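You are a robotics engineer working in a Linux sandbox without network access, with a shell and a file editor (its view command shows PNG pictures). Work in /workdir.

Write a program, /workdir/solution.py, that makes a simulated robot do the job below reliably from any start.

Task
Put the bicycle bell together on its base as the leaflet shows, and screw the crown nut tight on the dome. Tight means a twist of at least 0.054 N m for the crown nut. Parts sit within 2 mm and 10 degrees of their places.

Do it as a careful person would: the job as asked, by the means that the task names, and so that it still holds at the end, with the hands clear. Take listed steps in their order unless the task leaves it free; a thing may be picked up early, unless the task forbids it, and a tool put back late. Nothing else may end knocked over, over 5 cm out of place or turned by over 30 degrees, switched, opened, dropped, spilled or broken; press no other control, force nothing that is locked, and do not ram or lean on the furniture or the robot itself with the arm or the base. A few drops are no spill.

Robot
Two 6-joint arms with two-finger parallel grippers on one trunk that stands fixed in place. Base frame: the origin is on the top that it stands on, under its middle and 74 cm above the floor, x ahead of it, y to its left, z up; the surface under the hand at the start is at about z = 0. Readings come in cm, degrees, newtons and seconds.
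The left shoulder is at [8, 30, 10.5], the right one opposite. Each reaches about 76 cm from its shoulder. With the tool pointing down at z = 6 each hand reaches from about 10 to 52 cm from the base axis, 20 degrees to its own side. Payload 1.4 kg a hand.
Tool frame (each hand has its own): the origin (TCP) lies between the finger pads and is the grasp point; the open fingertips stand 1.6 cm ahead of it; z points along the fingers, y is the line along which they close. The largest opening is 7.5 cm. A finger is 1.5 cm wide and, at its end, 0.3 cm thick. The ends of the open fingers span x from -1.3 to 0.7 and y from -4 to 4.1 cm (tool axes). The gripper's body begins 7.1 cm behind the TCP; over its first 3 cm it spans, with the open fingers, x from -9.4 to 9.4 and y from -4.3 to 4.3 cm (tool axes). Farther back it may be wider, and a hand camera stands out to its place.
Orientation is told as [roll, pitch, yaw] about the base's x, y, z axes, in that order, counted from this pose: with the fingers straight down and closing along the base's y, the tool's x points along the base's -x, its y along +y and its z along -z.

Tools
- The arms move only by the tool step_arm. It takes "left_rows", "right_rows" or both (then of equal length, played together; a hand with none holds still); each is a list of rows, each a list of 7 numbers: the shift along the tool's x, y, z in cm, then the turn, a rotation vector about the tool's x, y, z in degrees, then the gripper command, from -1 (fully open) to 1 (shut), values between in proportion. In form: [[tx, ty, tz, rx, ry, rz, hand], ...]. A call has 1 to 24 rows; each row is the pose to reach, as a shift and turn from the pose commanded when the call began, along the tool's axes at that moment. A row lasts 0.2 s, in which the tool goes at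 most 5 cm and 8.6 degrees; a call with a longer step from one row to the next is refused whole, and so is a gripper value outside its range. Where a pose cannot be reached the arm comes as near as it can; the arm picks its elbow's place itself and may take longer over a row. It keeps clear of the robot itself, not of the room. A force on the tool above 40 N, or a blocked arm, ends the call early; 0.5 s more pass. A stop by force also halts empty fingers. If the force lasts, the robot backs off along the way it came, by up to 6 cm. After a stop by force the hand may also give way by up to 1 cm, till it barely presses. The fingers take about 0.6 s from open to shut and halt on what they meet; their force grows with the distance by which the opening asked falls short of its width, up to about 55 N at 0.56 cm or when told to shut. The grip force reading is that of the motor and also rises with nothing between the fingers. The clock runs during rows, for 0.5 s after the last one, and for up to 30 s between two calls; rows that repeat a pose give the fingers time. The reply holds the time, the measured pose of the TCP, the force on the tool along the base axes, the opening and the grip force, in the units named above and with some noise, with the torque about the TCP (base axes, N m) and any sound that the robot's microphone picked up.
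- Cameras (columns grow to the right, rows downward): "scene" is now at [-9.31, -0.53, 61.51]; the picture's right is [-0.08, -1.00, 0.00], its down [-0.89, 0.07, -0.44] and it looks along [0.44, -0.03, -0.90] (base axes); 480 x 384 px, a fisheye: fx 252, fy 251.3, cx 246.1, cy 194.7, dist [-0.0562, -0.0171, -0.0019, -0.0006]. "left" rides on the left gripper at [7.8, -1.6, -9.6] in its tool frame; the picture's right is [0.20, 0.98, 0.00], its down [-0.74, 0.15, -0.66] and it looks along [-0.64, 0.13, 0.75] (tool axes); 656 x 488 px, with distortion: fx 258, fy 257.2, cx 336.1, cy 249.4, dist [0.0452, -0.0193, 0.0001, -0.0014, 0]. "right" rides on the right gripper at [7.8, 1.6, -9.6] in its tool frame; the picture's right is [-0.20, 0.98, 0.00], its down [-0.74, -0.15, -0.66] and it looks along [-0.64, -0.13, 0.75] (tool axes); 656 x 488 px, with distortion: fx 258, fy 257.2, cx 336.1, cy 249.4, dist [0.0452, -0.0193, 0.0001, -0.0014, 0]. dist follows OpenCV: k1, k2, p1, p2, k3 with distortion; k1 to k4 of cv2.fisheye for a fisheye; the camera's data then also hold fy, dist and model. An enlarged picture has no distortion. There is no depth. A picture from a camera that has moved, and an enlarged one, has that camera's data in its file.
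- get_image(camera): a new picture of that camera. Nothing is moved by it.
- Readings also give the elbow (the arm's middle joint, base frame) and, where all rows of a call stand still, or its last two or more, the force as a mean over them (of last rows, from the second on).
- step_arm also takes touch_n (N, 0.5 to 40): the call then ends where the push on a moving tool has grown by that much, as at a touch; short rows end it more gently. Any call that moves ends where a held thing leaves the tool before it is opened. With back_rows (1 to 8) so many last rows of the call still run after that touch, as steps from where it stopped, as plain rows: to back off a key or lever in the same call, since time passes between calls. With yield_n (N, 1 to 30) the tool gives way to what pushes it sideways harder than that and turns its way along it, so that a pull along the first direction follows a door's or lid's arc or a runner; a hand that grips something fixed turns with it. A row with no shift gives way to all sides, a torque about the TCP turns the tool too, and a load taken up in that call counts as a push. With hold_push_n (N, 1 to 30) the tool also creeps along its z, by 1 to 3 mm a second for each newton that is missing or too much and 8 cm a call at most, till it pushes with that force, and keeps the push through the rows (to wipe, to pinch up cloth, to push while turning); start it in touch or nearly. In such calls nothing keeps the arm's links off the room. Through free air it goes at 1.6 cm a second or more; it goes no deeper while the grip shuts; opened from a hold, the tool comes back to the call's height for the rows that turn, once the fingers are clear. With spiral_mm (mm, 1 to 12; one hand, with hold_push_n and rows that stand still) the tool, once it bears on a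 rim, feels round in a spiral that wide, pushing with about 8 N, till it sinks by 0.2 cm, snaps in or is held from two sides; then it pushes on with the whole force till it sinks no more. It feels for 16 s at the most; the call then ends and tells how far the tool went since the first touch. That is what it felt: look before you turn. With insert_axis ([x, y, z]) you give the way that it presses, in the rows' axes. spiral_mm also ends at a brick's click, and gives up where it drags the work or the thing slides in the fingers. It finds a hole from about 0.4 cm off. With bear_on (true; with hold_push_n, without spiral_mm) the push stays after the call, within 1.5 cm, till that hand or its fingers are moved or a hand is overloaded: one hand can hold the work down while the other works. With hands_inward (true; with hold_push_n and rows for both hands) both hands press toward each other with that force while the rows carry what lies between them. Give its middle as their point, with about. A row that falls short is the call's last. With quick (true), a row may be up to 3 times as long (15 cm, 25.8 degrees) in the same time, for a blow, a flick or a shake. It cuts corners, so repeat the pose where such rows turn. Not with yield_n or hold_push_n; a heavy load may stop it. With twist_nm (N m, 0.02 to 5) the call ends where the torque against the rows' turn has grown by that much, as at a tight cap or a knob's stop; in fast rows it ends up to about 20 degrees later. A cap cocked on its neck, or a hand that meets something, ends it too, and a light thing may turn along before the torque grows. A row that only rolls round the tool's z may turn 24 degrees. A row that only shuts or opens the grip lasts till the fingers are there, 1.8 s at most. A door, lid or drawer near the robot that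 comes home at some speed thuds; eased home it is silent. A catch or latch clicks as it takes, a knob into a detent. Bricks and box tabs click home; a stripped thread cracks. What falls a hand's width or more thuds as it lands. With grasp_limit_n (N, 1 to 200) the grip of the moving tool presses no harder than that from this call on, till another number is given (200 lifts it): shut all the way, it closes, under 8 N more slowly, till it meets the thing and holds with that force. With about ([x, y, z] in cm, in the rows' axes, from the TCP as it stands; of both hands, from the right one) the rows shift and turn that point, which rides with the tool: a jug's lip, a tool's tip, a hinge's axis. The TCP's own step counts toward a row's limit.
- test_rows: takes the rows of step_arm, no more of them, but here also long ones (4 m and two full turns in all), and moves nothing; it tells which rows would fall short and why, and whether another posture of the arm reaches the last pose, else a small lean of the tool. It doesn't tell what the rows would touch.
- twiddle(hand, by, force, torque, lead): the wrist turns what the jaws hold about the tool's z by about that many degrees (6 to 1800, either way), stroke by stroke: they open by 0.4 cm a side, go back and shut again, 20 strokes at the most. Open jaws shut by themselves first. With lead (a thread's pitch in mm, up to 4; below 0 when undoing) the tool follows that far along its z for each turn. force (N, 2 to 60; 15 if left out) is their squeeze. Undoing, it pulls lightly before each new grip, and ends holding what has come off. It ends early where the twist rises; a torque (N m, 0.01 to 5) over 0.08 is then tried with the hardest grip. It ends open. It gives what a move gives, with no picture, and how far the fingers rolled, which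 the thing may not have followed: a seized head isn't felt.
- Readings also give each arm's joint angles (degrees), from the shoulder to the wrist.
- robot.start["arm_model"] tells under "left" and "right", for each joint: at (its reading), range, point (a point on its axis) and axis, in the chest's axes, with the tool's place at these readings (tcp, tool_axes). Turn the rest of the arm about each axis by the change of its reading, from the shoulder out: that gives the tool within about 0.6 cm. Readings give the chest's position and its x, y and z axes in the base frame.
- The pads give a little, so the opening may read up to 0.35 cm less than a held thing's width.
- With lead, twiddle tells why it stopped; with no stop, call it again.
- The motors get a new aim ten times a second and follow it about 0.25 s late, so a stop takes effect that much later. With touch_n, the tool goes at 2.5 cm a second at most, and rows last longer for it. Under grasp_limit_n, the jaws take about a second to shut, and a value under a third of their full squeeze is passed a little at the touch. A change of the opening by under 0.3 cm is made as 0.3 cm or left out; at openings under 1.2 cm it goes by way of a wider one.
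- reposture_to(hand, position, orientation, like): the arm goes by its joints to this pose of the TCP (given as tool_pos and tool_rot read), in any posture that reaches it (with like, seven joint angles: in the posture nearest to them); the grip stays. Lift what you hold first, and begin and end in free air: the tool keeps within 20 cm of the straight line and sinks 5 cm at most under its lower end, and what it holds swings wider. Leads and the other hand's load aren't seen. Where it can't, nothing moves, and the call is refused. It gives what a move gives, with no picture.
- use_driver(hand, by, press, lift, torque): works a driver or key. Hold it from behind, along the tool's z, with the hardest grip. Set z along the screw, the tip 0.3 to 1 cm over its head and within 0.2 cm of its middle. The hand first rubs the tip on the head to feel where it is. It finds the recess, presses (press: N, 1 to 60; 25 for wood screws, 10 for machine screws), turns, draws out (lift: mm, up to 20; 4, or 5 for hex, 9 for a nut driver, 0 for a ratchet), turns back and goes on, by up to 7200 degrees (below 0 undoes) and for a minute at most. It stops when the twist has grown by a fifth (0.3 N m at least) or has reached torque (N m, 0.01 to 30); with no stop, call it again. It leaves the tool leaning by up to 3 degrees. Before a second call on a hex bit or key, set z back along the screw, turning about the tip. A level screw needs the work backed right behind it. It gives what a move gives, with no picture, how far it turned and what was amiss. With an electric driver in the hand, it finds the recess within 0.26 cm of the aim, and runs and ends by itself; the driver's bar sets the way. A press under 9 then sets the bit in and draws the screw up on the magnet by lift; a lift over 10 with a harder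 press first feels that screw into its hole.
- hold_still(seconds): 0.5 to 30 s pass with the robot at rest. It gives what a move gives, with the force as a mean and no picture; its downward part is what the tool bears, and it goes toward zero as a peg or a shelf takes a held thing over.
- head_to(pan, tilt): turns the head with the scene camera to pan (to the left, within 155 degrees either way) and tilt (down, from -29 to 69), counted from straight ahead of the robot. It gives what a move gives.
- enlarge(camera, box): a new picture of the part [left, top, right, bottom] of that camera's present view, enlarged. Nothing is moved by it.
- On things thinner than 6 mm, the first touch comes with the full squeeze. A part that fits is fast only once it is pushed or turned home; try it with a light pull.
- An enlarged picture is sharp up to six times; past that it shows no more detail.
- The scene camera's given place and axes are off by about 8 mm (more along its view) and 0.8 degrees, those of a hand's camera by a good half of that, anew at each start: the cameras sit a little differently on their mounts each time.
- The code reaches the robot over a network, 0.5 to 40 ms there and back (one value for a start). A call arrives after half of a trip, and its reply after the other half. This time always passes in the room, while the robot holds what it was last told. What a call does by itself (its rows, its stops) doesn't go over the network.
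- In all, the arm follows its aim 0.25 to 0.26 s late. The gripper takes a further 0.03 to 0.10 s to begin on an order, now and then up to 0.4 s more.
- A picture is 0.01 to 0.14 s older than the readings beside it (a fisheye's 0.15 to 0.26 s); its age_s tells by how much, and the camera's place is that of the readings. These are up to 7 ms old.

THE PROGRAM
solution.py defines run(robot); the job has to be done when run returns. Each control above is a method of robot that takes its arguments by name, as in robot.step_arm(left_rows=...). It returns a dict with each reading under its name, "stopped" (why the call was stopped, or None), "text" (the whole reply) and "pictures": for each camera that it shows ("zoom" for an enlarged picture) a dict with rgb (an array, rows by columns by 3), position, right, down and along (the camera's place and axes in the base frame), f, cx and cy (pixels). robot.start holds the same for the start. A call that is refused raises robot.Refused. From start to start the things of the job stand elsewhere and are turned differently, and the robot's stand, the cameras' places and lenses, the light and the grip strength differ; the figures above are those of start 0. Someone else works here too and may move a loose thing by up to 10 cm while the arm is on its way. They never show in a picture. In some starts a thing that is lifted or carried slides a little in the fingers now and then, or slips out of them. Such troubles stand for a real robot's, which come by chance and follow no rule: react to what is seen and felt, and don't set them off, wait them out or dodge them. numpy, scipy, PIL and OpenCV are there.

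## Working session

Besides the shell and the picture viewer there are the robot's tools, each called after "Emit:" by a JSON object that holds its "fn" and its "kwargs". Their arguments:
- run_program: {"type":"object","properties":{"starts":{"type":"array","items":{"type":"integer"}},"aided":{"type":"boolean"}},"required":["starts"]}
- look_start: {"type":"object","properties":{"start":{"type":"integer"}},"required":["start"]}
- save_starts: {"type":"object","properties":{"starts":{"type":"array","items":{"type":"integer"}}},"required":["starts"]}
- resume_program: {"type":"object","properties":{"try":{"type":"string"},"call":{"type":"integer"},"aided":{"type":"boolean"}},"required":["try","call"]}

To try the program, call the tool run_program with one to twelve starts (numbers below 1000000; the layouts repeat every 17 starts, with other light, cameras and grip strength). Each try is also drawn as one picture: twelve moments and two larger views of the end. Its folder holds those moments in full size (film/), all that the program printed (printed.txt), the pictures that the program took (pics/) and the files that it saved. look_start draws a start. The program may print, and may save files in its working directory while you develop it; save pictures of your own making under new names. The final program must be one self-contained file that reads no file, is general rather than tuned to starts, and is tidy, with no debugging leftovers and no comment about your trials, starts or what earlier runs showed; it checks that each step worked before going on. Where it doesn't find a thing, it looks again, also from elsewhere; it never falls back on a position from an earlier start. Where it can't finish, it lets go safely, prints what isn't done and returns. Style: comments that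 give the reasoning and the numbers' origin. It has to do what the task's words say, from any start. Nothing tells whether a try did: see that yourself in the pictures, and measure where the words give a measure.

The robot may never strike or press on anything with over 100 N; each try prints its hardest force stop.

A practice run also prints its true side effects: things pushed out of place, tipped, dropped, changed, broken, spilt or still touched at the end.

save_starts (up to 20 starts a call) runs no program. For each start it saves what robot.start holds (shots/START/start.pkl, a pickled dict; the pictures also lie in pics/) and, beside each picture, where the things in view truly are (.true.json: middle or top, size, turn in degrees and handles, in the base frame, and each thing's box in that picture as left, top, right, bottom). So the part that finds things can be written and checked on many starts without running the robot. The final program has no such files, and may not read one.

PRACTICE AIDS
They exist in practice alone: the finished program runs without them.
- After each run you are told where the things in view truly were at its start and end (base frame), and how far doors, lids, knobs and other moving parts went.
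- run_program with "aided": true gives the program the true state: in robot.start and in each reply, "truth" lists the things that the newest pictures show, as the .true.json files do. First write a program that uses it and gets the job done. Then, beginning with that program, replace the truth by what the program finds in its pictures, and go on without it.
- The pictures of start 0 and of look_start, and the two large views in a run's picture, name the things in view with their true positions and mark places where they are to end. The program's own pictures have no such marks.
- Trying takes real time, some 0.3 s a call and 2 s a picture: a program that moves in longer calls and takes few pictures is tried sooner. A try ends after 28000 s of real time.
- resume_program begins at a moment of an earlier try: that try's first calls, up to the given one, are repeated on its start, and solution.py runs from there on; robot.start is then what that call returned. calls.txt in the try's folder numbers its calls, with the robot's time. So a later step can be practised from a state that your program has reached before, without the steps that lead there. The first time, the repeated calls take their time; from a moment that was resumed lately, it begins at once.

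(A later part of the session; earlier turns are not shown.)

```bash
cd /workdir; cat src/10_geom.py src/20_shapes.py src/25_parts.py
```

```text
from functools import partial
from itertools import islice, product

import cv2
import numpy as np
from scipy.ndimage import maximum_filter
from scipy.spatial import ConvexHull, cKDTree
from scipy.spatial.transform import Rotation

# ----------------------------------------------------------------------------------------------
# Poses. Lengths are in cm and angles in degrees; a pose is a 4 x 4 matrix.
# ----------------------------------------------------------------------------------------------

UP = np.array([0.0, 0.0, 1.0])
FINGERS_DOWN = np.diag([-1.0, 1.0, -1.0])  # the tool's axes at roll = pitch = yaw = 0
inv = np.linalg.inv
norm = np.linalg.norm


def unit(v):
    return v / np.maximum(norm(v, axis=-1, keepdims=True), 1e-12)


def rotmat(vector):
    return cv2.Rodrigues(np.radians(np.array(vector, float)))[0]


def rotvec(matrix):
    return Rotation.from_matrix(matrix[:3, :3]).as_rotvec(degrees=True)


def pose(place=(0, 0, 0), turn=(0, 0, 0)):
    """A pose from a place and either a rotation vector or a rotation matrix."""
    T = np.eye(4)
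    T[:3, :3] = turn if np.ndim(turn) == 2 else rotmat(turn)
    T[:3, 3] = place
    return T


def level(x, y, z, yaw=0.0):
    return pose((x, y, z), (0, 0, yaw))


def apply(T, points):
    return np.asarray(points, float) @ T[:3, :3].T + T[:3, 3]


def shifted(T, shift):
    return pose(shift) @ T


def turned(T, pivot, turn):
    """The pose turned about a point; both the point and the turn are in its own axes."""
    return T @ pose(pivot, turn) @ pose(-np.asarray(pivot))


def swung(T, pivot, turn):
    """The same, with the point and the turn in the room's axes."""
    return pose(pivot, turn) @ pose(-np.asarray(pivot)) @ T


def offset(A, B):
    """The shift and turn that take pose A to pose B, in A's axes."""
    D = inv(A) @ B
    return np.r_[D[:3, 3], rotvec(D)]


def yaw_of(T):
    return np.degrees(np.arctan2(T[..., 1, 0] - T[..., 0, 1], T[..., 0, 0] + T[..., 1, 1]))


def bearing(vector):
    return np.degrees(np.arctan2(vector[1], vector[0]))


def tilt_of(T):
    return np.degrees(np.arccos(np.clip(T[2, 2], -1, 1)))


def angle_between(a, b):
    return np.degrees(np.arccos(np.clip((unit(a) * unit(b)).sum(-1), -1, 1)))


def turn_between(a, b):
    """The shortest turn, as a rotation vector, that takes direction a to direction b."""
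    axis = np.cross(a, b)
    return angle_between(a, b) * unit(axis if norm(axis) > 1e-6 else np.cross(a, (0.0, 1.0, 0.0)))


def wrap(angle, period=360.0):
    return (angle + period / 2) % period - period / 2


def hand_pose(place, yaw=0.0, pitch=0.0, roll=0.0):
    """A pose of the tool; at pitch below 0 the fingers point away from the camera's side."""
    return pose(place, Rotation.from_euler("xyz", (roll, pitch, yaw), degrees=True).as_matrix() @ FINGERS_DOWN)


def thinned(points, spacing):
    """One point from each cube of that size: the highest."""
    points = points[np.argsort(-points[:, 2])]
    cubes = np.floor(points / spacing).astype(np.int64) @ np.array([1, 1 << 20, 1 << 40])
    return points[np.unique(cubes, return_index=True)[1]]


# ----------------------------------------------------------------------------------------------
# Solids: meshes that know which of their edges show in a picture.
# ----------------------------------------------------------------------------------------------

class Solid:
    """Triangles, which hide what lies behind them, and edges with the normals of their two faces."""

    FIELDS = ("triangles", "ends", "normals", "sharp")

    def __init__(self, triangles, ends, normals, sharp):
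        self.triangles, self.ends, self.normals, self.sharp = triangles, ends, normals, sharp

    def __add__(self, other):
        return Solid(*(np.concatenate([getattr(self, k), getattr(other, k)]) for k in self.FIELDS))

    def at(self, T):
        return Solid(apply(T, self.triangles), apply(T, self.ends), self.normals @ T[:3, :3].T, self.sharp)

    def middle(self):
        return (self.triangles.min((0, 1)) + self.triangles.max((0, 1))) / 2

    def size(self):
        return np.ptp(self.triangles, axis=(0, 1)).max()

    def dots(self, spacing):
        """Points all over the surface, about that far apart."""
        sides = norm(self.triangles - np.roll(self.triangles, 1, 1), axis=2).max(1)
        splits, dots = np.ceil(sides / spacing + 1e-6).astype(int), []
        for n in np.unique(splits):
            shares = np.array([(i, j, n - i - j) for i in range(n + 1) for j in range(n + 1 - i)]) / n
            dots.append((shares @ self.triangles[splits == n]).reshape(-1, 3))
        return thinned(np.concatenate(dots), spacing)

    def mute(self):
        """The same solid as a mere screen, whose own edges aren't looked for."""
        return Solid(self.triangles, self.ends[:0], self.normals[:0], self.sharp[:0])

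    def markings(self):
        """The same solid with only those edges that are drawn on its faces."""
        drawn = (self.normals[:, 0] == self.normals[:, 1]).all(1)
        return Solid(self.triangles, self.ends[drawn], self.normals[drawn], self.sharp[drawn])


def loft(rings, hollow=False, crease=33.0):
    """A skin over rings of points (anticlockwise, from the bottom up); capped unless it closes on itself.

    Faces that meet at more than `crease` degrees make a sharp edge; other edges show only as outline.
    """
    rings = np.array(rings, float)
    if hollow:
        rings = np.concatenate([rings, rings[:1]])
    else:
        middles = np.broadcast_to(rings.mean(1, keepdims=True), rings.shape)
        rings = np.concatenate([middles[:1], rings, middles[-1:]])
    beside = np.roll(rings, -1, 1)
    a, b, c, d = rings[:-1], beside[:-1], beside[1:], rings[1:]
    faces = unit(np.cross(c - a, d - b))
    triangles = np.concatenate([np.stack(t, 2).reshape(-1, 3, 3) for t in ((a, b, c), (a, c, d))])
    ends = np.concatenate([np.stack(e, 2).reshape(-1, 2, 3) for e in ((a, b), (a, d))])
    normals = np.concatenate([np.stack([faces, np.roll(faces, 1, k)], 2).reshape(-1, 2, 3) for k in (0, 1)])
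    bend = (normals[:, 0] * normals[:, 1]).sum(1)
    keep = (norm(ends[:, 0] - ends[:, 1], axis=1) > 1e-6) & (bend < 1 - 1e-9)
    return Solid(triangles, ends[keep], normals[keep], bend[keep] < np.cos(np.radians(crease)))


def circle(radius, centre=(0, 0), n=24, span=None):
    t = np.radians(np.linspace(*span, n) if span else np.arange(n) * 360.0 / n)
    return np.c_[np.cos(t), np.sin(t)] * radius + centre


def at_height(outline, z):
    return np.c_[outline, np.full(len(outline), z)]


def prism(outline, bottom, top):
    return loft([at_height(outline, bottom), at_height(outline, top)])


def lathe(profile, centre=(0, 0), n=24, **how):
    """A turned solid; the profile lists (radius, height)."""
    return loft([at_height(circle(r, centre, n), z) for r, z in profile], **how)


def pin(centre, radius, bottom, top, chamfer):
    return lathe([(radius, bottom), (radius, top - chamfer), (radius - chamfer, top)], centre, 20)


def capsule(start, end, radius):
    """The outline of a bar with round ends whose centres lie on the x axis."""
    return np.r_[circle(radius, (end, 0), 11, (-90, 90)), circle(radius, (start, 0), 11, (90, 270))]


def block(low, high):
    return prism(np.array([low[:2], (high[0], low[1]), high[:2], (low[0], high[1])]), low[2], high[2])


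def tube(start, end, radius):
    return lathe([(radius, 0), (radius, norm(end - start))], n=8).at(pose(start, turn_between(UP, end - start)))


def rounded_box(low, high, radius):
    rings = []
    for slope in (-90, -60, -30, -0.01, 0.01, 30, 60, 90):
        r = max(radius * np.cos(np.radians(slope)), 1e-3)
        z = (high[2] - radius if slope > 0 else low[2] + radius) + radius * np.sin(np.radians(slope))
        x0, y0, x1, y1 = low[0] + radius, low[1] + radius, high[0] - radius, high[1] - radius
        corners = enumerate([(x1, y1), (x0, y1), (x0, y0), (x1, y0)])
        rings.append(at_height(np.concatenate([circle(r, c, 4, (90 * k, 90 * k + 90)) for k, c in corners]), z))
    return loft(rings, crease=60.0)


def marking(outline, z, side=1.0):
    """A closed line on a level face, such as a hole's rim; side -1 puts it on an underside."""
    points = at_height(outline, z)
    normals = np.broadcast_to(UP * side, (len(points), 2, 3))
    ends = np.stack([points, np.roll(points, -1, 0)], 1)
    return Solid(np.zeros((0, 3, 3)), ends, normals, np.ones(len(points), bool))


def cog(count, root, tip, foot, crest, phase=0.0, pitch=None):
    """The outline of `count` teeth, `foot` wide at the root radius and `crest` wide at the tip radius."""
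    tooth = np.array([(root, -foot / 2), (tip, -crest / 2), (tip, crest / 2), (root, foot / 2)])
    angles = phase + (pitch or 360.0 / count) * np.arange(count)
    return np.concatenate([tooth @ rotmat((0, 0, a))[:2, :2].T for a in angles])


# ----------------------------------------------------------------------------------------------
# The bell. Sizes were measured from close-ups of the parts. The base's frame has its origin where
# the post meets the cup's floor, x away from the lever's gap and z up; a part's frame has its origin
# on its underside.
# ----------------------------------------------------------------------------------------------

LEVER_PIN, GEAR_PIN, SPRING_PIN = np.array([(-1.3, 0.0), (0.3, -1.38), (1.3, 1.4)])
LEVER_HOOK = np.array([0.1, 1.0])  # the lever's own pin for the spring, from its hub
SPRING_EYE, LINK_EYE, RING_PIN, ROTOR_DECK = 1.266, 1.0565, 1.6, 1.3  # holes and pins from their part's middle
COIL_RADIUS, COIL_PITCH = 0.288, 0.143
PIN_TOP, HOOK_TOP, SHOULDER, POST_TOP = 0.94, 0.75, 2.35, 3.2
DOME_SEAT, NUT_SEAT, THREAD_TOP = 0.5, 2.62, 3.11  # heights of undersides; the last is the nut's where it meets the thread
BOARD_TOP, TABLE_TOP = -6.3, -7.2
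BOARD_HALF, PLINTH = np.array([10.0, 16.5]), np.array([3.8, 4.8, -3.6])  # the plinth's half sizes and its top
PEGS = [(-6.2, -8.5, 0.4, 0.8), (-6.2, -13.5, 0.4, 0.8), (-2.05, 8.5, 0.25, 0.8), (0.05, 8.5, 0.25, 0.8),
        (-1.0, 13.5, 0.35, 0.6), (6.5, 13.5, 0.35, 0.8), (4.7, 13.5, 0.3, 0.8), (4.3, 8.0, 0.25, 1.1),
        (6.9, 8.0, 0.25, 1.1), (-6.2, 11.0, 0.45, 1.1)]  # x, y, radius, height

# Sections of a finger: z in the tool's axes, x of its slanting back, and how far its inner and outer
# faces lie outside half the opening. Its front is straight, at x = FRONT.
FINGER = np.array([(-6.7, -9.4, 0.4, 3.0), (-5.0, -9.4, 0.3, 3.0), (-4.1, -6.3, 0.25, 2.2), (-3.0, -4.65, 0.2, 1.53),
                   (-1.1, -2.97, 0.074, 0.761), (1.45, -0.76, 0.0, 0.318), (1.6, -0.44, 0.0, 0.263)])
FRONT, TIP = 0.57, 1.6


def base_solid():
    arc = (-148.0, 158.0)  # the rim leaves a gap for the lever
    section = ((2.575, -0.2), (2.575, 0.35), (2.7, 0.35), (2.7, -0.2))
    solid = loft(np.stack([at_height(circle(r, n=42, span=arc), z) for r, z in section], 1))
    solid += prism(np.r_[circle(2.575, n=42, span=arc), circle(2.7, n=8, span=(arc[1], arc[0] + 360))], -0.2, 0)
    solid += lathe([(0.25, 0), (0.25, SHOULDER)], n=20) + pin((0, 0), 0.195, SHOULDER, POST_TOP, 0.07)
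    solid += pin(LEVER_PIN, 0.18, 0, PIN_TOP, 0.07) + pin(GEAR_PIN, 0.18, 0, PIN_TOP, 0.07)
    solid += lathe([(0.3, 0), (0.3, 0.255)], SPRING_PIN, 20) + pin(SPRING_PIN, 0.125, 0.255, HOOK_TOP, 0.055)
    solid += rounded_box((*-PLINTH[:2], -6.17), PLINTH, 0.2)
    for y in (-3.6, 3.6):
        solid += rounded_box((-1.4, y - 0.6, -4.0), (1.4, y + 0.6, -0.6), 0.2)
    bar = lathe([(0.99, -5.6), (1.11, -5.48), (1.11, 5.48), (0.99, 5.6)], n=32)
    return solid + bar.at(pose((0, 0, -2.0), (90, 0, 0)))


def lever_solid():
    t = 0.256
    solid = block((-2.3, -0.404, 0), (-0.1, 0.404, t)) + marking(circle(0.195), 0, -1)
    solid += rounded_box((-3.1, -0.7, 0), (-2.19, 0.7, 1.0), 0.2) + lathe([(0.556, 0), (0.556, t + 0.001)])
    solid += lathe([(0.195, t), (0.397, t), (0.397, 0.563), (0.195, 0.563)], hollow=True)
    solid += prism(capsule(0, norm(LEVER_HOOK), 0.303), 0, t).at(level(0, 0, 0, bearing(LEVER_HOOK)))
    solid += pin(LEVER_HOOK, 0.125, t, HOOK_TOP, 0.055)
    return solid + prism(np.r_[[(0, 0)], cog(5, 1.58, 1.7, 0.15, 0.06, -57.3, 7.6)[1:-1]], 0, t)


def spring_solid():
    solid = lathe([(COIL_RADIUS, -0.811), (COIL_RADIUS, 0.811)], n=16).at(pose((0, 0, COIL_RADIUS), (0, 90, 0)))
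    for x in (-SPRING_EYE, SPRING_EYE):
        solid += lathe([(0.186, 0), (0.344, 0), (0.344, 0.087), (0.186, 0.087)], (x, 0), hollow=True)
    return solid


def gear_solid():
    wheel = prism(cog(26, 0.843, 0.963, 0.13, 0.06), 0.28, 0.6) + marking(circle(0.195), 0.6)
    return wheel + lathe([(0.45, 0), (0.45, 0.28)]).mute() + marking(circle(0.195), 0, -1)


def link_solid():
    solid = prism(capsule(-LINK_EYE, LINK_EYE, 0.384), 0, 0.325)
    for x in (-LINK_EYE, LINK_EYE):
        solid += marking(circle(0.198, (x, 0)), 0.325) + marking(circle(0.198, (x, 0)), 0, -1)
    return solid


def rotor_solid():
    solid = prism(capsule(-RING_PIN, RING_PIN, 0.548), 0.995, ROTOR_DECK) + marking(circle(0.267), ROTOR_DECK)
    for x in (-RING_PIN, RING_PIN):
        solid += pin((x, 0), 0.165, ROTOR_DECK, 1.896, 0.074)
    return solid + lathe([(0.5, 0), (0.5, 0.995)]).mute() + marking(circle(0.267), 0, -1)


def ring_solid():
    profile = [(0.296, 0), (0.61, 0), (0.652, 0.042), (0.652, 0.315), (0.61, 0.357), (0.296, 0.357),
               (0.243, 0.304), (0.243, 0.053)]
    return lathe(profile, n=32, hollow=True)


def dome_solid():
    slope = np.radians(np.linspace(0, 86, 12))
    cap = zip(2.912 * np.cos(slope) ** 0.604, 0.88 + 1.257 * np.sin(slope) ** 1.03)
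    return lathe([(2.912, 0), *cap], n=40) + marking(circle(0.221), 2.139)


def nut_solid():
    return lathe([(0.649, 0), (0.688, 0.04), (0.688, 0.937), (0.627, 1.0)], n=32) + marking(circle(0.2), 0, -1)


def board_solid():
    """The board in the base's frame, with the pegs on which the kit's parts are laid out."""
    solid = block((*-BOARD_HALF, TABLE_TOP), (*BOARD_HALF, BOARD_TOP))
    for x, y, radius, top in PEGS:
        solid += lathe([(radius, BOARD_TOP), (radius, BOARD_TOP + top)], (x, y), 10).mute()
    return solid


def fingers(width, reach=-3.0):
    """Both fingers in the tool's axes. Only edges that come nearer the tips than `reach` are known closely."""
    solids = []
    for side in (1, -1):
        rings = [(np.array([(FRONT, width / 2 + inner, z), (FRONT, width / 2 + outer, z), (back, width / 2 + outer, z),
                            (back, width / 2 + inner, z)]) * (1, side, 1))[::side] for z, back, inner, outer in FINGER]
        finger = loft(rings, crease=100.0)
        known = finger.ends[:, :, 2].max(1) > reach
        solids.append(Solid(finger.triangles, finger.ends[known], finger.normals[known], finger.sharp[known]))
    return solids[0] + solids[1]


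BASE, BOARD = base_solid(), board_solid()
# As a screen the board counts 0.1 cm smaller, so that it doesn't hide the edges of what touches it.
SLAB = block((*(0.1 - BOARD_HALF), TABLE_TOP), (*(BOARD_HALF - 0.1), BOARD_TOP - 0.1))
# The leaflet is an A3 sheet that leans back by 30 degrees; its frame has its origin below its lower edge.
LEAFLET = block((0, -21, -0.1), (30, 21, 0)).at(pose((0, 0, 0.4), (0, -60, 0)))
# The head's mast stands on the origin: a drum, a square block, a neck, and a pole that leans back.
MAST = lathe([(4.97, 0), (4.97, 4.5)], n=32) + (block((-3.3, -3.3, 4.5), (3.3, 3.3, 6.3)) + lathe([(3.2, 6.3), (3.2, 10.5)])
                                                + tube(10.5 * UP, np.array([-7.0, 0, 30]), 1.8)).mute()
# Boxes around the gripper's body and around the camera on its stalk, in the tool's axes, as the other hand sees them.
BODY = np.array([[(-9.4, -4.4, -15.0), (1.0, 4.4, -6.0)], [(1.0, -3.8, -12.8), (10.5, 3.8, -8.9)]])
PALM = block((-9.4, -4.4, -12.0), BODY[0, 1])  # as much of the body as its own camera sees
ARM_RADIUS = 5.0

# Colours, as bounds on log(red / green), log(blue / green) and the log of the brightness over that of
# the surroundings. The board's wood has these values; the table's are about (0.2, -0.2).
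WOOD = (0.235, -0.36)
RED, BLUE = [(0.55, -9, -9), (9, 9, 9)], [(-9, 0.08, -9), (-0.06, 9, 9)]
BRASS, CREAM = [(-0.1, -9, -9), (0.55, -0.48, 9)], [(-0.08, -0.27, 0.15), (0.2, 0.08, 9)]
BLACK, GREY = [(-0.15, -0.3, -9), (0.24, 0.2, -0.2)], [(-0.2, -0.13, -9), (0.14, 0.3, 0.05)]
CHROME = [(-9, -0.15, -0.2), (0.11, 9, 9)]
TAKE_PLAY, RELEASE_PLAY = 0.7, 0.4  # how much wider than a part the fingers are before and after holding it
CARRY_FORCE = 20  # N: ample for parts of a few grams, and a third of the full squeeze


class Part:
    """A part, the ways it can lie, and the ways to hold it and to put it in.

    spins: how many turns about its z leave it looking the same; two_faced: so does turning it over.
    holds: (point between the pads, yaw of the hand, width, rolls of the hand) in the part's frame.
    depths: how far the fingertips may pass that point, the best one first.
    holes: where its holes lie. rise: how far above its seat it meets the pins' tops.
    drop: how far above its seat it is let go, so that the fingertips stay off what lies below.
    roll: by how many degrees it may be rolled about its x and still go onto its pins.
    """

    def __init__(self, name, solid, colour, spins, holds, depths, holes, rise, drop, two_faced=False, roll=0.0):
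        self.name, self.solid, self.colour, self.rise, self.drop, self.roll = name, solid, colour, rise, drop, roll
        self.middle, self.size, self.round, self.two_faced = solid.middle(), solid.size(), spins > 2, two_faced
        self.holes = at_height(np.array(holes, float), 0.0)
        self.spins = np.array([level(0, 0, 0, 360.0 * k / spins) for k in range(spins)])
        self.dots = solid.dots(0.1 if self.size < 5 else 0.25)
        self.girth = 0.85 * np.sqrt(np.ptp(self.dots, axis=0)[:2].prod())
        grips, hull = [], thinned(self.dots, 0.2)
        for rank, (point, yaw, width, rolls) in enumerate(holds):
            for roll, depth, pitch in product(rolls, depths, range(-180, 180, 5)):
                # The flat end of a finger has its middle 0.06 from the TCP.
                grip = hand_pose(point, yaw, pitch, roll) @ pose((-0.06, 0, depth - TIP))
                if hand_gap(apply(inv(grip), hull), width + 0.4, width + TAKE_PLAY, 7.0).min() > 0:
                    grips.append((grip, width, 0.1 * rank + 0.02 * abs(roll) + 2.0 * (depths[0] - depth)))
        self.grips, self.widths, self.flaws = map(np.array, zip(*grips))
        # It can rest on those faces of its hull that its centre lies over.
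        planes = ConvexHull(np.unique(solid.triangles.reshape(-1, 3), axis=0) - self.dots.mean(0)).equations
        planes = planes[np.argsort(-planes[:, 3])]
        stable = np.array([(planes[:, :3] @ (-p[3] * p[:3]) + planes[:, 3]).max() < 1e-4 for p in planes])
        self.rests = self.unlike([UP, *-planes[stable, :3]])

    def unlike(self, ups):
        """Of directions in the part's frame, those that differ by over 25 degrees from all before them."""
        kept = []
        for up in ups:
            alike = self.spins[:, :3, :3] @ up
            if (up[2] > -0.1 or not self.two_faced) and all(angle_between(alike, other).min() > 25 for other in kept):
                kept.append(unit(up))
        return kept

    def lying(self, up, yaws=None):
        """Its poses with that direction of its own up, its middle over the origin and its lowest point at z = 0."""
        T = pose(turn=turn_between(up, UP)) @ pose(-self.middle)
        if yaws is None:
            period = 360.0 / len(self.spins) if abs(up[2]) > 0.99 else 360.0
            yaws = np.arange(0, period, min(10.0, period / 3))
        return np.array([level(0, 0, -apply(T, self.dots)[:, 2].min(), yaw) @ T for yaw in yaws])

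    def like(self, T, other):
        """The pose that looks the same as T and is turned the least from the other one."""
        if self.round:
            return T @ level(0, 0, 0, yaw_of(inv(T) @ other))
        options = T @ self.spins
        return options[np.einsum("nij,ij->n", options[:, :3, :3], other[:3, :3]).argmax()]


def kit():
    """The parts in the leaflet's order."""
    centre, square, rolls = [(0, 0)], [0], (0, 6, -6, 11, -11)
    pad = [((-2.645, 0, z), yaw + half, width, square) for z, yaw, width in ((0.5, 0, 1.4), (0.7, 90, 0.91))
           for half in (0, 180)]
    coil = [((x, 0, 0.3), 0, 0.58, rolls) for x in (0, 0.3, -0.3, 0.6, -0.6)]
    return [
        Part("thumb lever", lever_solid(), RED, 1, pad, (0.38, 0.2), centre, PIN_TOP, 0.08),
        Part("lever spring", spring_solid(), BLACK, 2, coil + [((0, 0, 0.1), 90, 3.22, square)], (0.18, 0.12),
             [(-SPRING_EYE, 0), (SPRING_EYE, 0)], HOOK_TOP - 0.255, 0.08, roll=16.0),
        Part("double gear", gear_solid(), CREAM, 26, [((0, 0, 0.45), 0, 1.8, square)], (0.2, 0.12), centre, PIN_TOP, 0.12),
        Part("keeper link", link_solid(), BLUE, 2,
             [((0, 0, 0.16), 90, 2.88, square)] + [((x, 0, 0.16), 0, 0.77, square) for x in (0.9, -0.9)], (0.2, 0.12),
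             [(-LINK_EYE, 0), (LINK_EYE, 0)], PIN_TOP - 0.6, 0.12, two_faced=True),
        Part("rotor arm", rotor_solid(), GREY, 2, [((0, 0, 1.15), 0, 1.11, square), ((0, 0, 1.15), 90, 4.31, square)],
             (0.3, 0.15), centre, POST_TOP, 0.2),
        *[Part(name, ring_solid(), BRASS, 24, [((0, 0, 0.18), 0, 1.3, square)], (0.22, 0.12), centre, 0.6, 0.15,
               two_faced=True) for name in ("first striker ring", "second striker ring")],
        Part("bell dome", dome_solid(), CHROME, 24, [((0, 0, 0.55), 0, 5.8, square)], (0.38, 0.25), centre, 0.9, 0.1),
        Part("crown nut", nut_solid(), BRASS, 24, [((0, 0, 0.55), 0, 1.42, square)], (0.38, 0.25), centre,
             POST_TOP - NUT_SEAT, THREAD_TOP - NUT_SEAT),
    ]
```

```bash
cd /workdir; cat src/30_vision.py src/35_find.py
```

```text
# ----------------------------------------------------------------------------------------------
# Pictures, and fitting solids to the edges in them.
# ----------------------------------------------------------------------------------------------

def camera_pose(data):
    axes = np.stack([data["right"], data["down"], data["along"]], 1)
    return pose(data["position"], Rotation.from_matrix(axes).as_matrix())


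def box_around(lens, camera, point, span):
    """The box in a camera's own, distorted view that covers `span` cm to each side of the point, or None."""
    seen = apply(inv(camera), point)
    if seen[2] < 0.3 * norm(seen):
        return None
    K = np.array([[lens["f"], 0, lens["cx"]], [0, lens.get("fy", lens["f"]), lens["cy"]], [0, 0, 1.0]])
    project = cv2.fisheye.projectPoints if lens.get("model") == "fisheye" else cv2.projectPoints
    middle = project(seen[None, None], np.zeros(3), np.zeros(3), K, np.array(lens["dist"], float))[0].ravel()
    size = np.array(lens["rgb"].shape[1::-1])
    if (middle < 10).any() or (middle > size - 10).any():
        return None
    # Pictures are sharp up to six times, so a smaller box would show nothing more.
    half = np.clip(span * lens["f"] / seen[2] * size / size[1], size / 12, size / 2)
    middle = np.clip(middle, half, size - half)
    return [int(v) for v in np.r_[middle - half, middle + half]]


class Picture:
    """An enlarged picture, which has no distortion; `camera` is the best guess of its camera's pose."""

    def __init__(self, data, camera, cast=(0.0, 0.0)):
        self.rgb = np.asarray(data["rgb"], np.float32)
        self.height, self.width = self.rgb.shape[:2]
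        self.f = np.array([data["f"], data.get("fy", data["f"])], float)
        self.centre = np.array([data["cx"], data["cy"]], float)
        self.camera, self.cast = camera, cast
        self.maps = {}

    def pixels(self, points):
        return self.project(apply(inv(self.camera), points))

    def ground(self, pixels, height):
        """Where the pixels' rays meet the level plane at that height."""
        rays = self.rays(pixels) @ self.camera[:3, :3].T
        return self.camera[:3, 3] + rays * (height - self.camera[2, 3]) / np.minimum(rays[..., 2:], -1e-3)

    def project(self, points):
        return points[..., :2] / np.maximum(points[..., 2:], 1e-3) * self.f + self.centre

    def rays(self, pixels):
        flat = (np.asarray(pixels, float) - self.centre) / self.f
        return np.concatenate([flat, np.ones_like(flat[..., :1])], -1)

    def inside(self, pixels, margin=0):
        return ((pixels >= margin) & (pixels <= np.array([self.width, self.height]) - 1 - margin)).all(-1)

    def read(self, pixels, image=None):
        grid = pixels.reshape(len(pixels), -1, 2).astype(np.float32)
        image = self.rgb if image is None else image
        values = cv2.remap(image, grid, None, cv2.INTER_LINEAR, borderMode=cv2.BORDER_REPLICATE)
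        return values.reshape(pixels.shape[:-1] + image.shape[2:])


def enlarged(robot, name, lens, camera, cast, point, span):
    """A new, enlarged picture around the point, or None if that is out of the camera's view."""
    box = box_around(lens, camera, point, span)
    return box and Picture(robot.enlarge(camera=name, box=box)["pictures"]["zoom"], camera, cast)


def hidden(points, triangles, slack=0.03):
    """Which points lie behind one of the triangles, as seen from the origin."""
    normal = np.cross(triangles[:, 1] - triangles[:, 0], triangles[:, 2] - triangles[:, 0])
    reach = (normal * triangles[:, 0]).sum(1)
    facing = (reach < -1e-9) & (triangles[:, :, 2].min(1) > 0.1)
    triangles, normal, reach = triangles[facing], normal[facing], reach[facing]
    corners = (triangles[..., :2] / triangles[..., 2:]).astype(np.float32)
    flat = (points[:, :2] / points[:, 2:]).astype(np.float32)
    low, high = corners.min(1), corners.max(1)
    u, v = flat[:, :1], flat[:, 1:]
    i, j = np.nonzero((u >= low[:, 0]) & (u <= high[:, 0]) & (v >= low[:, 1]) & (v <= high[:, 1]))
    a = corners[j] - flat[i, None]
    b = np.roll(a, -1, 1)
    within = (a[..., 0] * b[..., 1] - a[..., 1] * b[..., 0] <= 0).all(1)
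    i, j = i[within], j[within]
    behind = ((points[i] * normal[j]).sum(1) - reach[j]) / norm(normal[j], axis=1) < -slack / 3
    behind &= (1 - reach[j] / np.minimum((points[i] * normal[j]).sum(1), -1e-12)) * points[i, 2] > slack
    result = np.zeros(len(points), bool)
    result[i[behind]] = True
    return result


def in_sight(camera, points, screens):
    """Which points, given in the room's axes, the screens leave open to a camera with that pose."""
    return ~hidden(apply(inv(camera), points), apply(inv(camera), screens.triangles))


def visible_edges(picture, solid, T, screens=None, count=400):
    """About `count` points on the edges that show: their edge, share along it, place, and normal in the picture."""
    view = inv(picture.camera)
    T = view @ T
    ends = apply(T, solid.ends)
    facing = np.einsum("ekj,ej->ek", solid.normals @ T[:3, :3].T, ends.mean(1)) < 0
    shows = np.where(solid.sharp, facing.any(1), facing[:, 0] != facing[:, 1]) & (ends[:, :, 2].min(1) > 1)
    pixels = picture.project(ends)
    shows &= (pixels.max(1) > 0).all(1) & (pixels.min(1) < (picture.width, picture.height)).all(1)
    edges = np.nonzero(shows)[0]
    run = pixels[edges, 1] - pixels[edges, 0]
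    length = norm(run, axis=1)
    total = np.cumsum(np.minimum(length, 2 * picture.width))
    if not len(edges) or total[-1] < 8:
        return np.zeros(0, int), np.zeros(0), np.zeros((0, 3)), np.zeros((0, 2))
    step = max(2.0, total[-1] / (1.5 * count))
    marks = np.arange(step / 2, total[-1], step)
    k = np.searchsorted(total, marks)
    share = 1 - (total[k] - marks) / np.diff(total, prepend=0)[k]
    edges = edges[k]
    points = solid.ends[edges, 0] * (1 - share[:, None]) + solid.ends[edges, 1] * share[:, None]
    seen = apply(T, points)
    triangles = apply(T, solid.triangles)
    if screens is not None:
        triangles = np.concatenate([triangles, apply(view, screens.triangles)])
    good = picture.inside(picture.project(seen), 3) & ~hidden(seen, triangles)
    across = unit(run[k][:, ::-1] * (1, -1))
    return edges[good], share[good], points[good], across[good]


def edge_candidates(picture, pixels, across, reach, blur):
    """For each pixel, the three clearest edges within `reach` along its normal: distances and weights."""
    pad = int(3 * blur + 2)
    steps = np.arange(-reach - pad, reach + pad + 1.0)
    along = across[:, ::-1] * (1, -1)
    grid = (pixels[:, None, None] + steps[None, :, None, None] * across[:, None, None]
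            + np.arange(-2.0, 2.1)[None, None, :, None] * along[:, None, None] * min(blur, 1.0))
    profile = picture.read(grid).mean(2)
    k = np.arange(-pad + 1, pad)
    bell = np.exp(-0.5 * (k / blur) ** 2)
    slope = cv2.filter2D(profile, -1, (k * bell / np.abs(k * bell).sum() * 2)[None].astype(np.float32))
    shade = cv2.filter2D(profile, -1, (bell / bell.sum())[None].astype(np.float32)).mean(2) + 25.0
    power = norm(slope, axis=2)
    left, middle, right = power[:, pad - 1:-pad - 1], power[:, pad:-pad], power[:, pad + 1:-pad + 1]
    contrast = np.where((middle > left) & (middle >= right), middle / shade[:, pad:-pad], 0)
    place = steps[pad:-pad] + 0.5 * (left - right) / np.minimum(left - 2 * middle + right, -1e-6)
    best = np.argsort(-contrast, 1)[:, :3]
    contrast, place = np.take_along_axis(contrast, best, 1), np.take_along_axis(place, best, 1)
    # Grain makes steps of up to about 4 % of the brightness; an edge of 25 % is as sure as any.
    weight = np.clip((contrast - 0.04) / 0.21, 0, 1) * np.minimum(1, 2.5 * contrast / np.maximum(contrast[:, :1], 1e-6))
    return np.where(weight > 0, place, 1e3), weight


def match(distance, weight, moved, width):
    """Takes the likeliest candidate of each edge point; gives its distance and a weight that drops outliers."""
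    gap = distance - moved[:, None]
    merit = weight / (1 + (gap / width) ** 2) ** 2
    best = merit.argmax(1)[:, None]
    return np.take_along_axis(gap, best, 1)[:, 0], np.take_along_axis(merit, best, 1)[:, 0]


def pixel_rates(picture, T, points, across):
    """How far each edge point moves along its normal per cm of shift and degree of turn in the solid's axes."""
    T = inv(picture.camera) @ T
    seen = apply(T, points)
    pull = across * picture.f / seen[:, 2:]
    pull = np.c_[pull, -(pull * seen[:, :2]).sum(1) / seen[:, 2]] @ T[:3, :3]
    return np.c_[pull, np.radians(np.cross(points, pull))]


class Fit:
    """A fitted pose, the share of the solid's visible edges that the picture bears out, and their number."""

    def __init__(self, T, support=0.0, count=0, covariance=None):
        self.T, self.support, self.count, self.covariance, self.score = T, support, count, covariance, 0.0
        self.pictures = None

    @property
    def merit(self):
        """The support, less for few edges: those of a solid that is mostly hidden are easily borne out by chance."""
        return self.support * self.count / (self.count + 30.0)

    def unless(self, other):
        """This fit, unless the other one, which had more freedom, is clearly better."""
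        return other if other.merit > self.merit + 0.045 else self


def refine(pictures, solid, T, doubt, screens=None, prior=None, reaches=(10, 5, 3), count=400):
    """Fits a pose to the pictures' edges. `doubt` says how far it may lie from `prior`, along and about the room's axes."""
    prior = T if prior is None else prior
    axes = np.kron(np.eye(2), prior[:3, :3])
    stiffness = axes.T @ np.diag(np.asarray(doubt, float) ** -2.0) @ axes
    for reach in reaches:
        views = []
        for picture in pictures:
            _, _, points, across = visible_edges(picture, solid, T, screens, count)
            if len(points) >= 12:
                pixels = picture.pixels(apply(T, points))
                found = edge_candidates(picture, pixels, across, reach, 1.0 if reach < 6 else 1.5)
                views.append((picture, points, across, pixels, *found))
        if not views:
            return Fit(T)
        for width in np.geomspace(reach * 0.6, max(reach * 0.25, 1.0), 6):
            H, pull, borne = stiffness.copy(), stiffness @ offset(T, prior), []
            for picture, points, across, pixels, distance, weight in views:
                moved = ((picture.pixels(apply(T, points)) - pixels) * across).sum(1)
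                gap, merit = match(distance, weight, moved, width)
                J = pixel_rates(picture, T, points, across)
                # Neighbouring edge points err alike, so all of them count as some 60 measurements of 0.5 px.
                W = merit * min(1.0, 60.0 / len(points)) / 0.5 ** 2
                H, pull = H + (J.T * W) @ J, pull + (J.T * W) @ gap
                borne.append(match(distance, np.sqrt(weight), moved, 2.0)[1])
            step = np.linalg.solve(H, pull)
            T = T @ pose(step[:3], step[3:])
    borne = np.concatenate(borne)
    return Fit(T, borne.mean(), len(borne), inv(H))


def edge_maps(picture, shrink):
    """For eight directions, how clearly an edge with that normal passes each pixel of the shrunken picture."""
    if shrink not in picture.maps:
        small = cv2.resize(picture.rgb, None, fx=1 / shrink, fy=1 / shrink, interpolation=cv2.INTER_AREA)
        tones = np.log(cv2.GaussianBlur(small, (0, 0), 0.7) + 25.0)
        du, dv = (cv2.Sobel(tones, -1, *d, scale=0.25) for d in ((1, 0), (0, 1)))
        power = (du * du + dv * dv).sum(2) + 1e-9
        clear = np.clip((np.sqrt(power) - 0.04) / 0.2, 0, 1)
        maps = []
        for angle in np.arange(8) * np.pi / 8:
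            share = ((du * np.cos(angle) + dv * np.sin(angle)) ** 2).sum(2) / power
            response = (clear * share ** 4).astype(np.float32)
            # Less the surroundings' mean, so that a patch full of edges doesn't match everything.
            maps.append(cv2.GaussianBlur(response, (0, 0), 0.8) - 0.7 * cv2.blur(response, (13, 13)))
        picture.maps[shrink] = maps
    return picture.maps[shrink]


def sweep(picture, solid, T, shifts, screens, shrink):
    """How well the solid's edges, moved by each of the shifts, meet the picture's; and how many edge points show."""
    _, _, points, across = visible_edges(picture, solid, T, screens, 200)
    if len(points) < 12:
        return np.zeros(shifts.shape[:-1]), 0
    middle = apply(T, solid.middle())
    moves = (picture.pixels(middle + shifts) - picture.pixels(middle)) / shrink
    r = int(min(np.abs(moves).max(), picture.width / shrink)) + 2
    maps = [np.pad(m, r + 1) for m in edge_maps(picture, shrink)]
    cells = np.round((picture.pixels(apply(T, points)) + 0.5) / shrink - 0.5).astype(int) + 1
    bins = np.round(np.arctan2(across[:, 1], across[:, 0]) * 8 / np.pi).astype(int) % 8
    score = sum(maps[k][v:v + 2 * r + 1, u:u + 2 * r + 1] for (u, v), k in zip(cells, bins)) / len(points)
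    return picture.read(moves + r, score), len(points)


def search(pictures, solid, guesses, spans, doubt, screens=None, tries=4, rough=False):
    """Fits near each guess, which may be off by up to the two or three vectors in `spans`. The best fit comes first.

    Rough guesses, 10 degrees apart, are compared with coarser pictures, and only unlike ones are followed up.
    """
    middle, starts = apply(guesses[0], solid.middle()), []
    scales = np.array([picture.f[0] / max(norm(middle - picture.camera[:3, 3]), 1.0) for picture in pictures])
    shrinks = np.clip(scales * solid.size() / (40 if rough else 70), 1, 8 if rough else 4).astype(int)
    step = (shrinks / scales).min()
    marks = [np.linspace(-1, 1, 2 * int(norm(span) / step) + 3) for span in spans]
    shares = np.stack(np.meshgrid(*marks, indexing="ij"), -1)
    shifts = shares @ np.array(spans, float)
    for T in guesses:
        scores, counts = zip(*(sweep(p, solid, T, shifts, screens, shrink) for p, shrink in zip(pictures, shrinks)))
        score = np.average(scores, 0, np.sqrt(counts) + 1e-6) * (1 - 0.1 * (shares ** 2).sum(-1))
        peaks = score >= maximum_filter(score, 5)
        starts += [(score[peaks][k], shifted(T, shifts[peaks][k])) for k in np.argsort(-score[peaks])[:tries]]
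    chosen = []
    for _, T in sorted(starts, key=lambda start: -start[0]):
        gaps = (offset(other, T) for other in chosen)
        if not rough or all(norm(gap[3:]) > 25 or norm(gap[:3]) > 0.4 * solid.size() for gap in gaps):
            chosen.append(T)
        if len(chosen) == tries:
            break
    reaches = (2 + 2 * shrinks.max(), *([7] if shrinks.max() > 4 else []), 4, 3)
    return sorted((refine(pictures, solid, T, doubt, screens, reaches=reaches, count=250) for T in chosen),
                  key=lambda fit: -fit.merit)


def flat(radius):
    """Spans for a search along the ground."""
    return np.eye(3)[:2] * radius


# ----------------------------------------------------------------------------------------------
# Finding a part in a picture: colour says where to look, edges say what lies there and how.
# ----------------------------------------------------------------------------------------------

FOUND = 0.45  # in close-ups, a part that is there scores 0.65 and more, and other things below 0.3


def colour_cast(picture, board):
    """What light and camera add to the colours, judged by the board's."""
    grid = np.array(list(product(np.linspace(-1, 1, 21), repeat=2))) * BOARD_HALF
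    pixels = picture.pixels(apply(board, at_height(grid, BOARD_TOP)))
    tones = np.log(picture.read(pixels) + 8.0)
    casts = tones[:, ::2] - tones[:, 1:2] - WOOD
    casts = casts[picture.inside(pixels) & (norm(casts, axis=1) < 0.17)]
    return np.median(casts, 0) if len(casts) > 20 else np.zeros(2)


def tinted(picture, colour, girth):
    """The picture shrunk until `girth` cm make 8 pixels, as 1 where it has that colour; and how far it was shrunk."""
    middle = picture.ground(np.array([picture.width, picture.height]) / 2, 1.0)
    shrink = max(1.0, girth * picture.f[0] / apply(inv(picture.camera), middle)[2] / 8)
    tones = np.log(cv2.resize(picture.rgb, None, fx=1 / shrink, fy=1 / shrink, interpolation=cv2.INTER_AREA) + 8.0)
    # A median follows the step between table and board, and passes over what is as small as the thing sought.
    light = tones.mean(2) - cv2.medianBlur(np.uint8(40 * tones.mean(2)), 19) / 40
    tints = np.dstack([tones[..., ::2] - tones[..., 1:2] - picture.cast, light])
    return ((tints > colour[0]) & (tints < colour[1])).all(2).astype(np.float32), shrink


def silhouette(picture, solid):
    corners = apply(inv(picture.camera), solid.triangles)
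    facing = (np.cross(corners[:, 1], corners[:, 2]) * corners[:, 0]).sum(1) < 0
    corners = picture.project(corners[facing & (corners[..., 2].min(1) > 1)])
    corners = corners[(corners.max(1) > 0).all(1) & (corners.min(1) < (picture.width, picture.height)).all(1)]
    mask = np.zeros(picture.rgb.shape[:2], np.float32)
    for triangle in corners.astype(np.int32):
        cv2.fillConvexPoly(mask, triangle, 1)
    return cv2.dilate(mask, np.ones((7, 7), np.uint8))


def patches(picture, colour, girth, screens=None):
    """Where patches of that colour and about that many cm across stand out: (clearness, pixel), the clearest first."""
    mask, shrink = tinted(picture, colour, girth)
    if screens is not None:
        mask *= 1 - cv2.resize(silhouette(picture, screens), mask.shape[::-1], interpolation=cv2.INTER_AREA)
    near, far = (cv2.GaussianBlur(mask, (0, 0), blur, borderType=cv2.BORDER_REPLICATE) for blur in (2.5, 6.0))
    score = near - 1.3 * far
    rows, columns = np.nonzero((score >= maximum_filter(score, 9)) & (score > 0.04))
    return sorted(zip(score[rows, columns], (np.c_[columns, rows] + 0.5) * shrink), key=lambda patch: -patch[0])


def judge(pictures, part, fit, screens):
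    """Scores a fit by the edges that it explains, less those it doesn't, and by the part's colour.

    A part that is there scores 0.6 to 1.5. Parts mostly lie upright, which settles close calls.
    """
    for picture in pictures:
        dots = apply(fit.T, part.dots[::3])
        pixels = picture.pixels(dots)
        pixels = pixels[picture.inside(pixels) & in_sight(picture.camera, dots, screens)]
        mask, shrink = tinted(picture, part.colour, part.girth)
        colour = picture.read((pixels + 0.5) / shrink - 0.5, mask).mean() if len(pixels) else 0.0
        # Asked for that many points, visible_edges gives one every 2 pixels.
        length = 2 * len(visible_edges(picture, part.solid, fit.T, screens, 10000)[0])
        length *= apply(inv(picture.camera), dots[0])[2] / picture.f[0]
        support = fit.support - (0.35 if tilt_of(fit.T) < 30 else 0.4)
        # Edges shorter than twice the part's size, as of a part that is mostly hidden, are borne out by chance too often.
        evidence = np.sqrt(length / part.size) * min(1.0, length / part.size / 2)
        fit.score += support * evidence * min(1.0, 0.1 + 2.5 * colour) / len(pictures)
    return fit


def identify(picture, part, point, radius, screens):
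    """How the part may lie, if it rests within `radius` of a point on the floor. The likeliest fit comes first."""
    fits = []
    for rest in part.rests:
        fits += search([picture], part.solid, shifted(part.lying(rest), point), flat(radius), (0.6, 0.6, 0.6, 5, 5, 10),
                       screens, tries=2 if fits else 4, rough=True)
    return sorted((judge([picture], part, fit, screens) for fit in fits), key=lambda fit: -fit.score)


def lean_of(part, T):
    """The turn, in the room's axes, that would lay the part on the nearest of its resting faces."""
    ups = np.concatenate([part.spins[:, :3, :3] @ rest for rest in part.rests]) @ T[:3, :3].T
    return turn_between(ups[ups[:, 2].argmax()], UP)


def ribs_show(picture, T):
    """From 0.2 to 1, how plainly the spring's turns show. A shadow along an edge has its shape and colour, but no ribs."""
    facing = bearing(apply(inv(T), picture.camera[:3, 3])[1:] - (0, COIL_RADIUS))
    lines = [[(x * COIL_PITCH, *across) for x in np.arange(-4, 4, 1 / 6)]
             for across in circle(COIL_RADIUS, (0, COIL_RADIUS), 3, (facing - 30, facing + 30))]
    power = np.abs(np.fft.rfft(picture.read(picture.pixels(apply(T, lines))).mean(-1))) ** 2
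    note("ribs", power[:, 7:10].sum() / (power[:, 3:].sum() + 1e-6))
    # Eight turns were sampled. Mere grain has up to 1/4 of its power near their frequency; ribs have over 1/2.
    return np.clip(4 * power[:, 7:10].sum() / (power[:, 3:].sum() + 1e-6) - 1, 0.2, 1)


def holes_show(picture, part, T, screens):
    """From 0.6 to 1.4, how well the holes are where pose T has them. Little else tells gear and nut from upside down."""
    fit = refine([picture], part.solid.markings(), T, (0.01,) * 6, screens, reaches=(3,))
    return 0.6 + 0.8 * fit.support if fit.count else 1.0


def polish(picture, part, fit, screens, room):
    """Finds out, in a close-up, whether the part lies flat or leans on something, such as the board's edge."""
    middle, eye = apply(fit.T, part.middle), picture.camera[:3, 3]
    flat_down = swung(fit.T, middle, lean_of(part, fit.T))
    depths = [shifted(flat_down, unit(eye - middle) * nearer) for nearer in (0, 0.7, -0.7)]
    best = search([picture], part.solid, depths, flat(0.5), (0.6, 0.6, 0.6, 0.1, 0.1, 8), screens, tries=3)[0]
    leanings = room.leanings(part, room.grounded(part, flat_down, eye))
    if best.support < 0.7 or len(leanings) > 1:
        turns = np.concatenate([circle(8 * k, n=6 * k) for k in (1, 2, 3, 4)])
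        guesses = [swung(T, apply(T, part.middle), (*turn, yaw))
                   for T, turn, yaw in product(depths[:2], turns, (0,) if part.round else (-7, 0, 7))]

        def merit(fit):
            # Three more degrees of freedom gain about 0.03 by chance. A lean that nothing known explains counts less.
            odd = norm(leanings + lean_of(part, fit.T), axis=1).min()
            return fit.merit - min(0.03 + 0.004 * odd, 0.1) * (fit is not best)
        best = max([best, *search([picture], part.solid, guesses, flat(0.7), (0.6, 0.6, 0.6, 10, 10, 10), screens, tries=15)],
                   key=merit)
    judge([picture], part, best, screens)
    best.score *= ribs_show(picture, best.T) if part.colour is BLACK else holes_show(picture, part, best.T, screens)
    return best


def scrutinise(picture, part, point, radius, screens, room):
    """The likeliest fit of the part in a close-up, within `radius` of a point on the floor."""
    fits = identify(picture, part, point, radius, screens)
    fits = [polish(picture, part, fit, screens, room) for fit in fits[:4] if fit.score > fits[0].score - 0.5]
    best = max(fits, key=lambda fit: fit.score)
    if part.round and not part.two_faced and best.score > 0.2:
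        # Upside down it has nearly the same outline.
        over = polish(picture, part, Fit(turned(best.T, part.middle, (180, 0, 0))), screens, room)
        best = max(best, over, key=lambda fit: fit.score)
    return best
```

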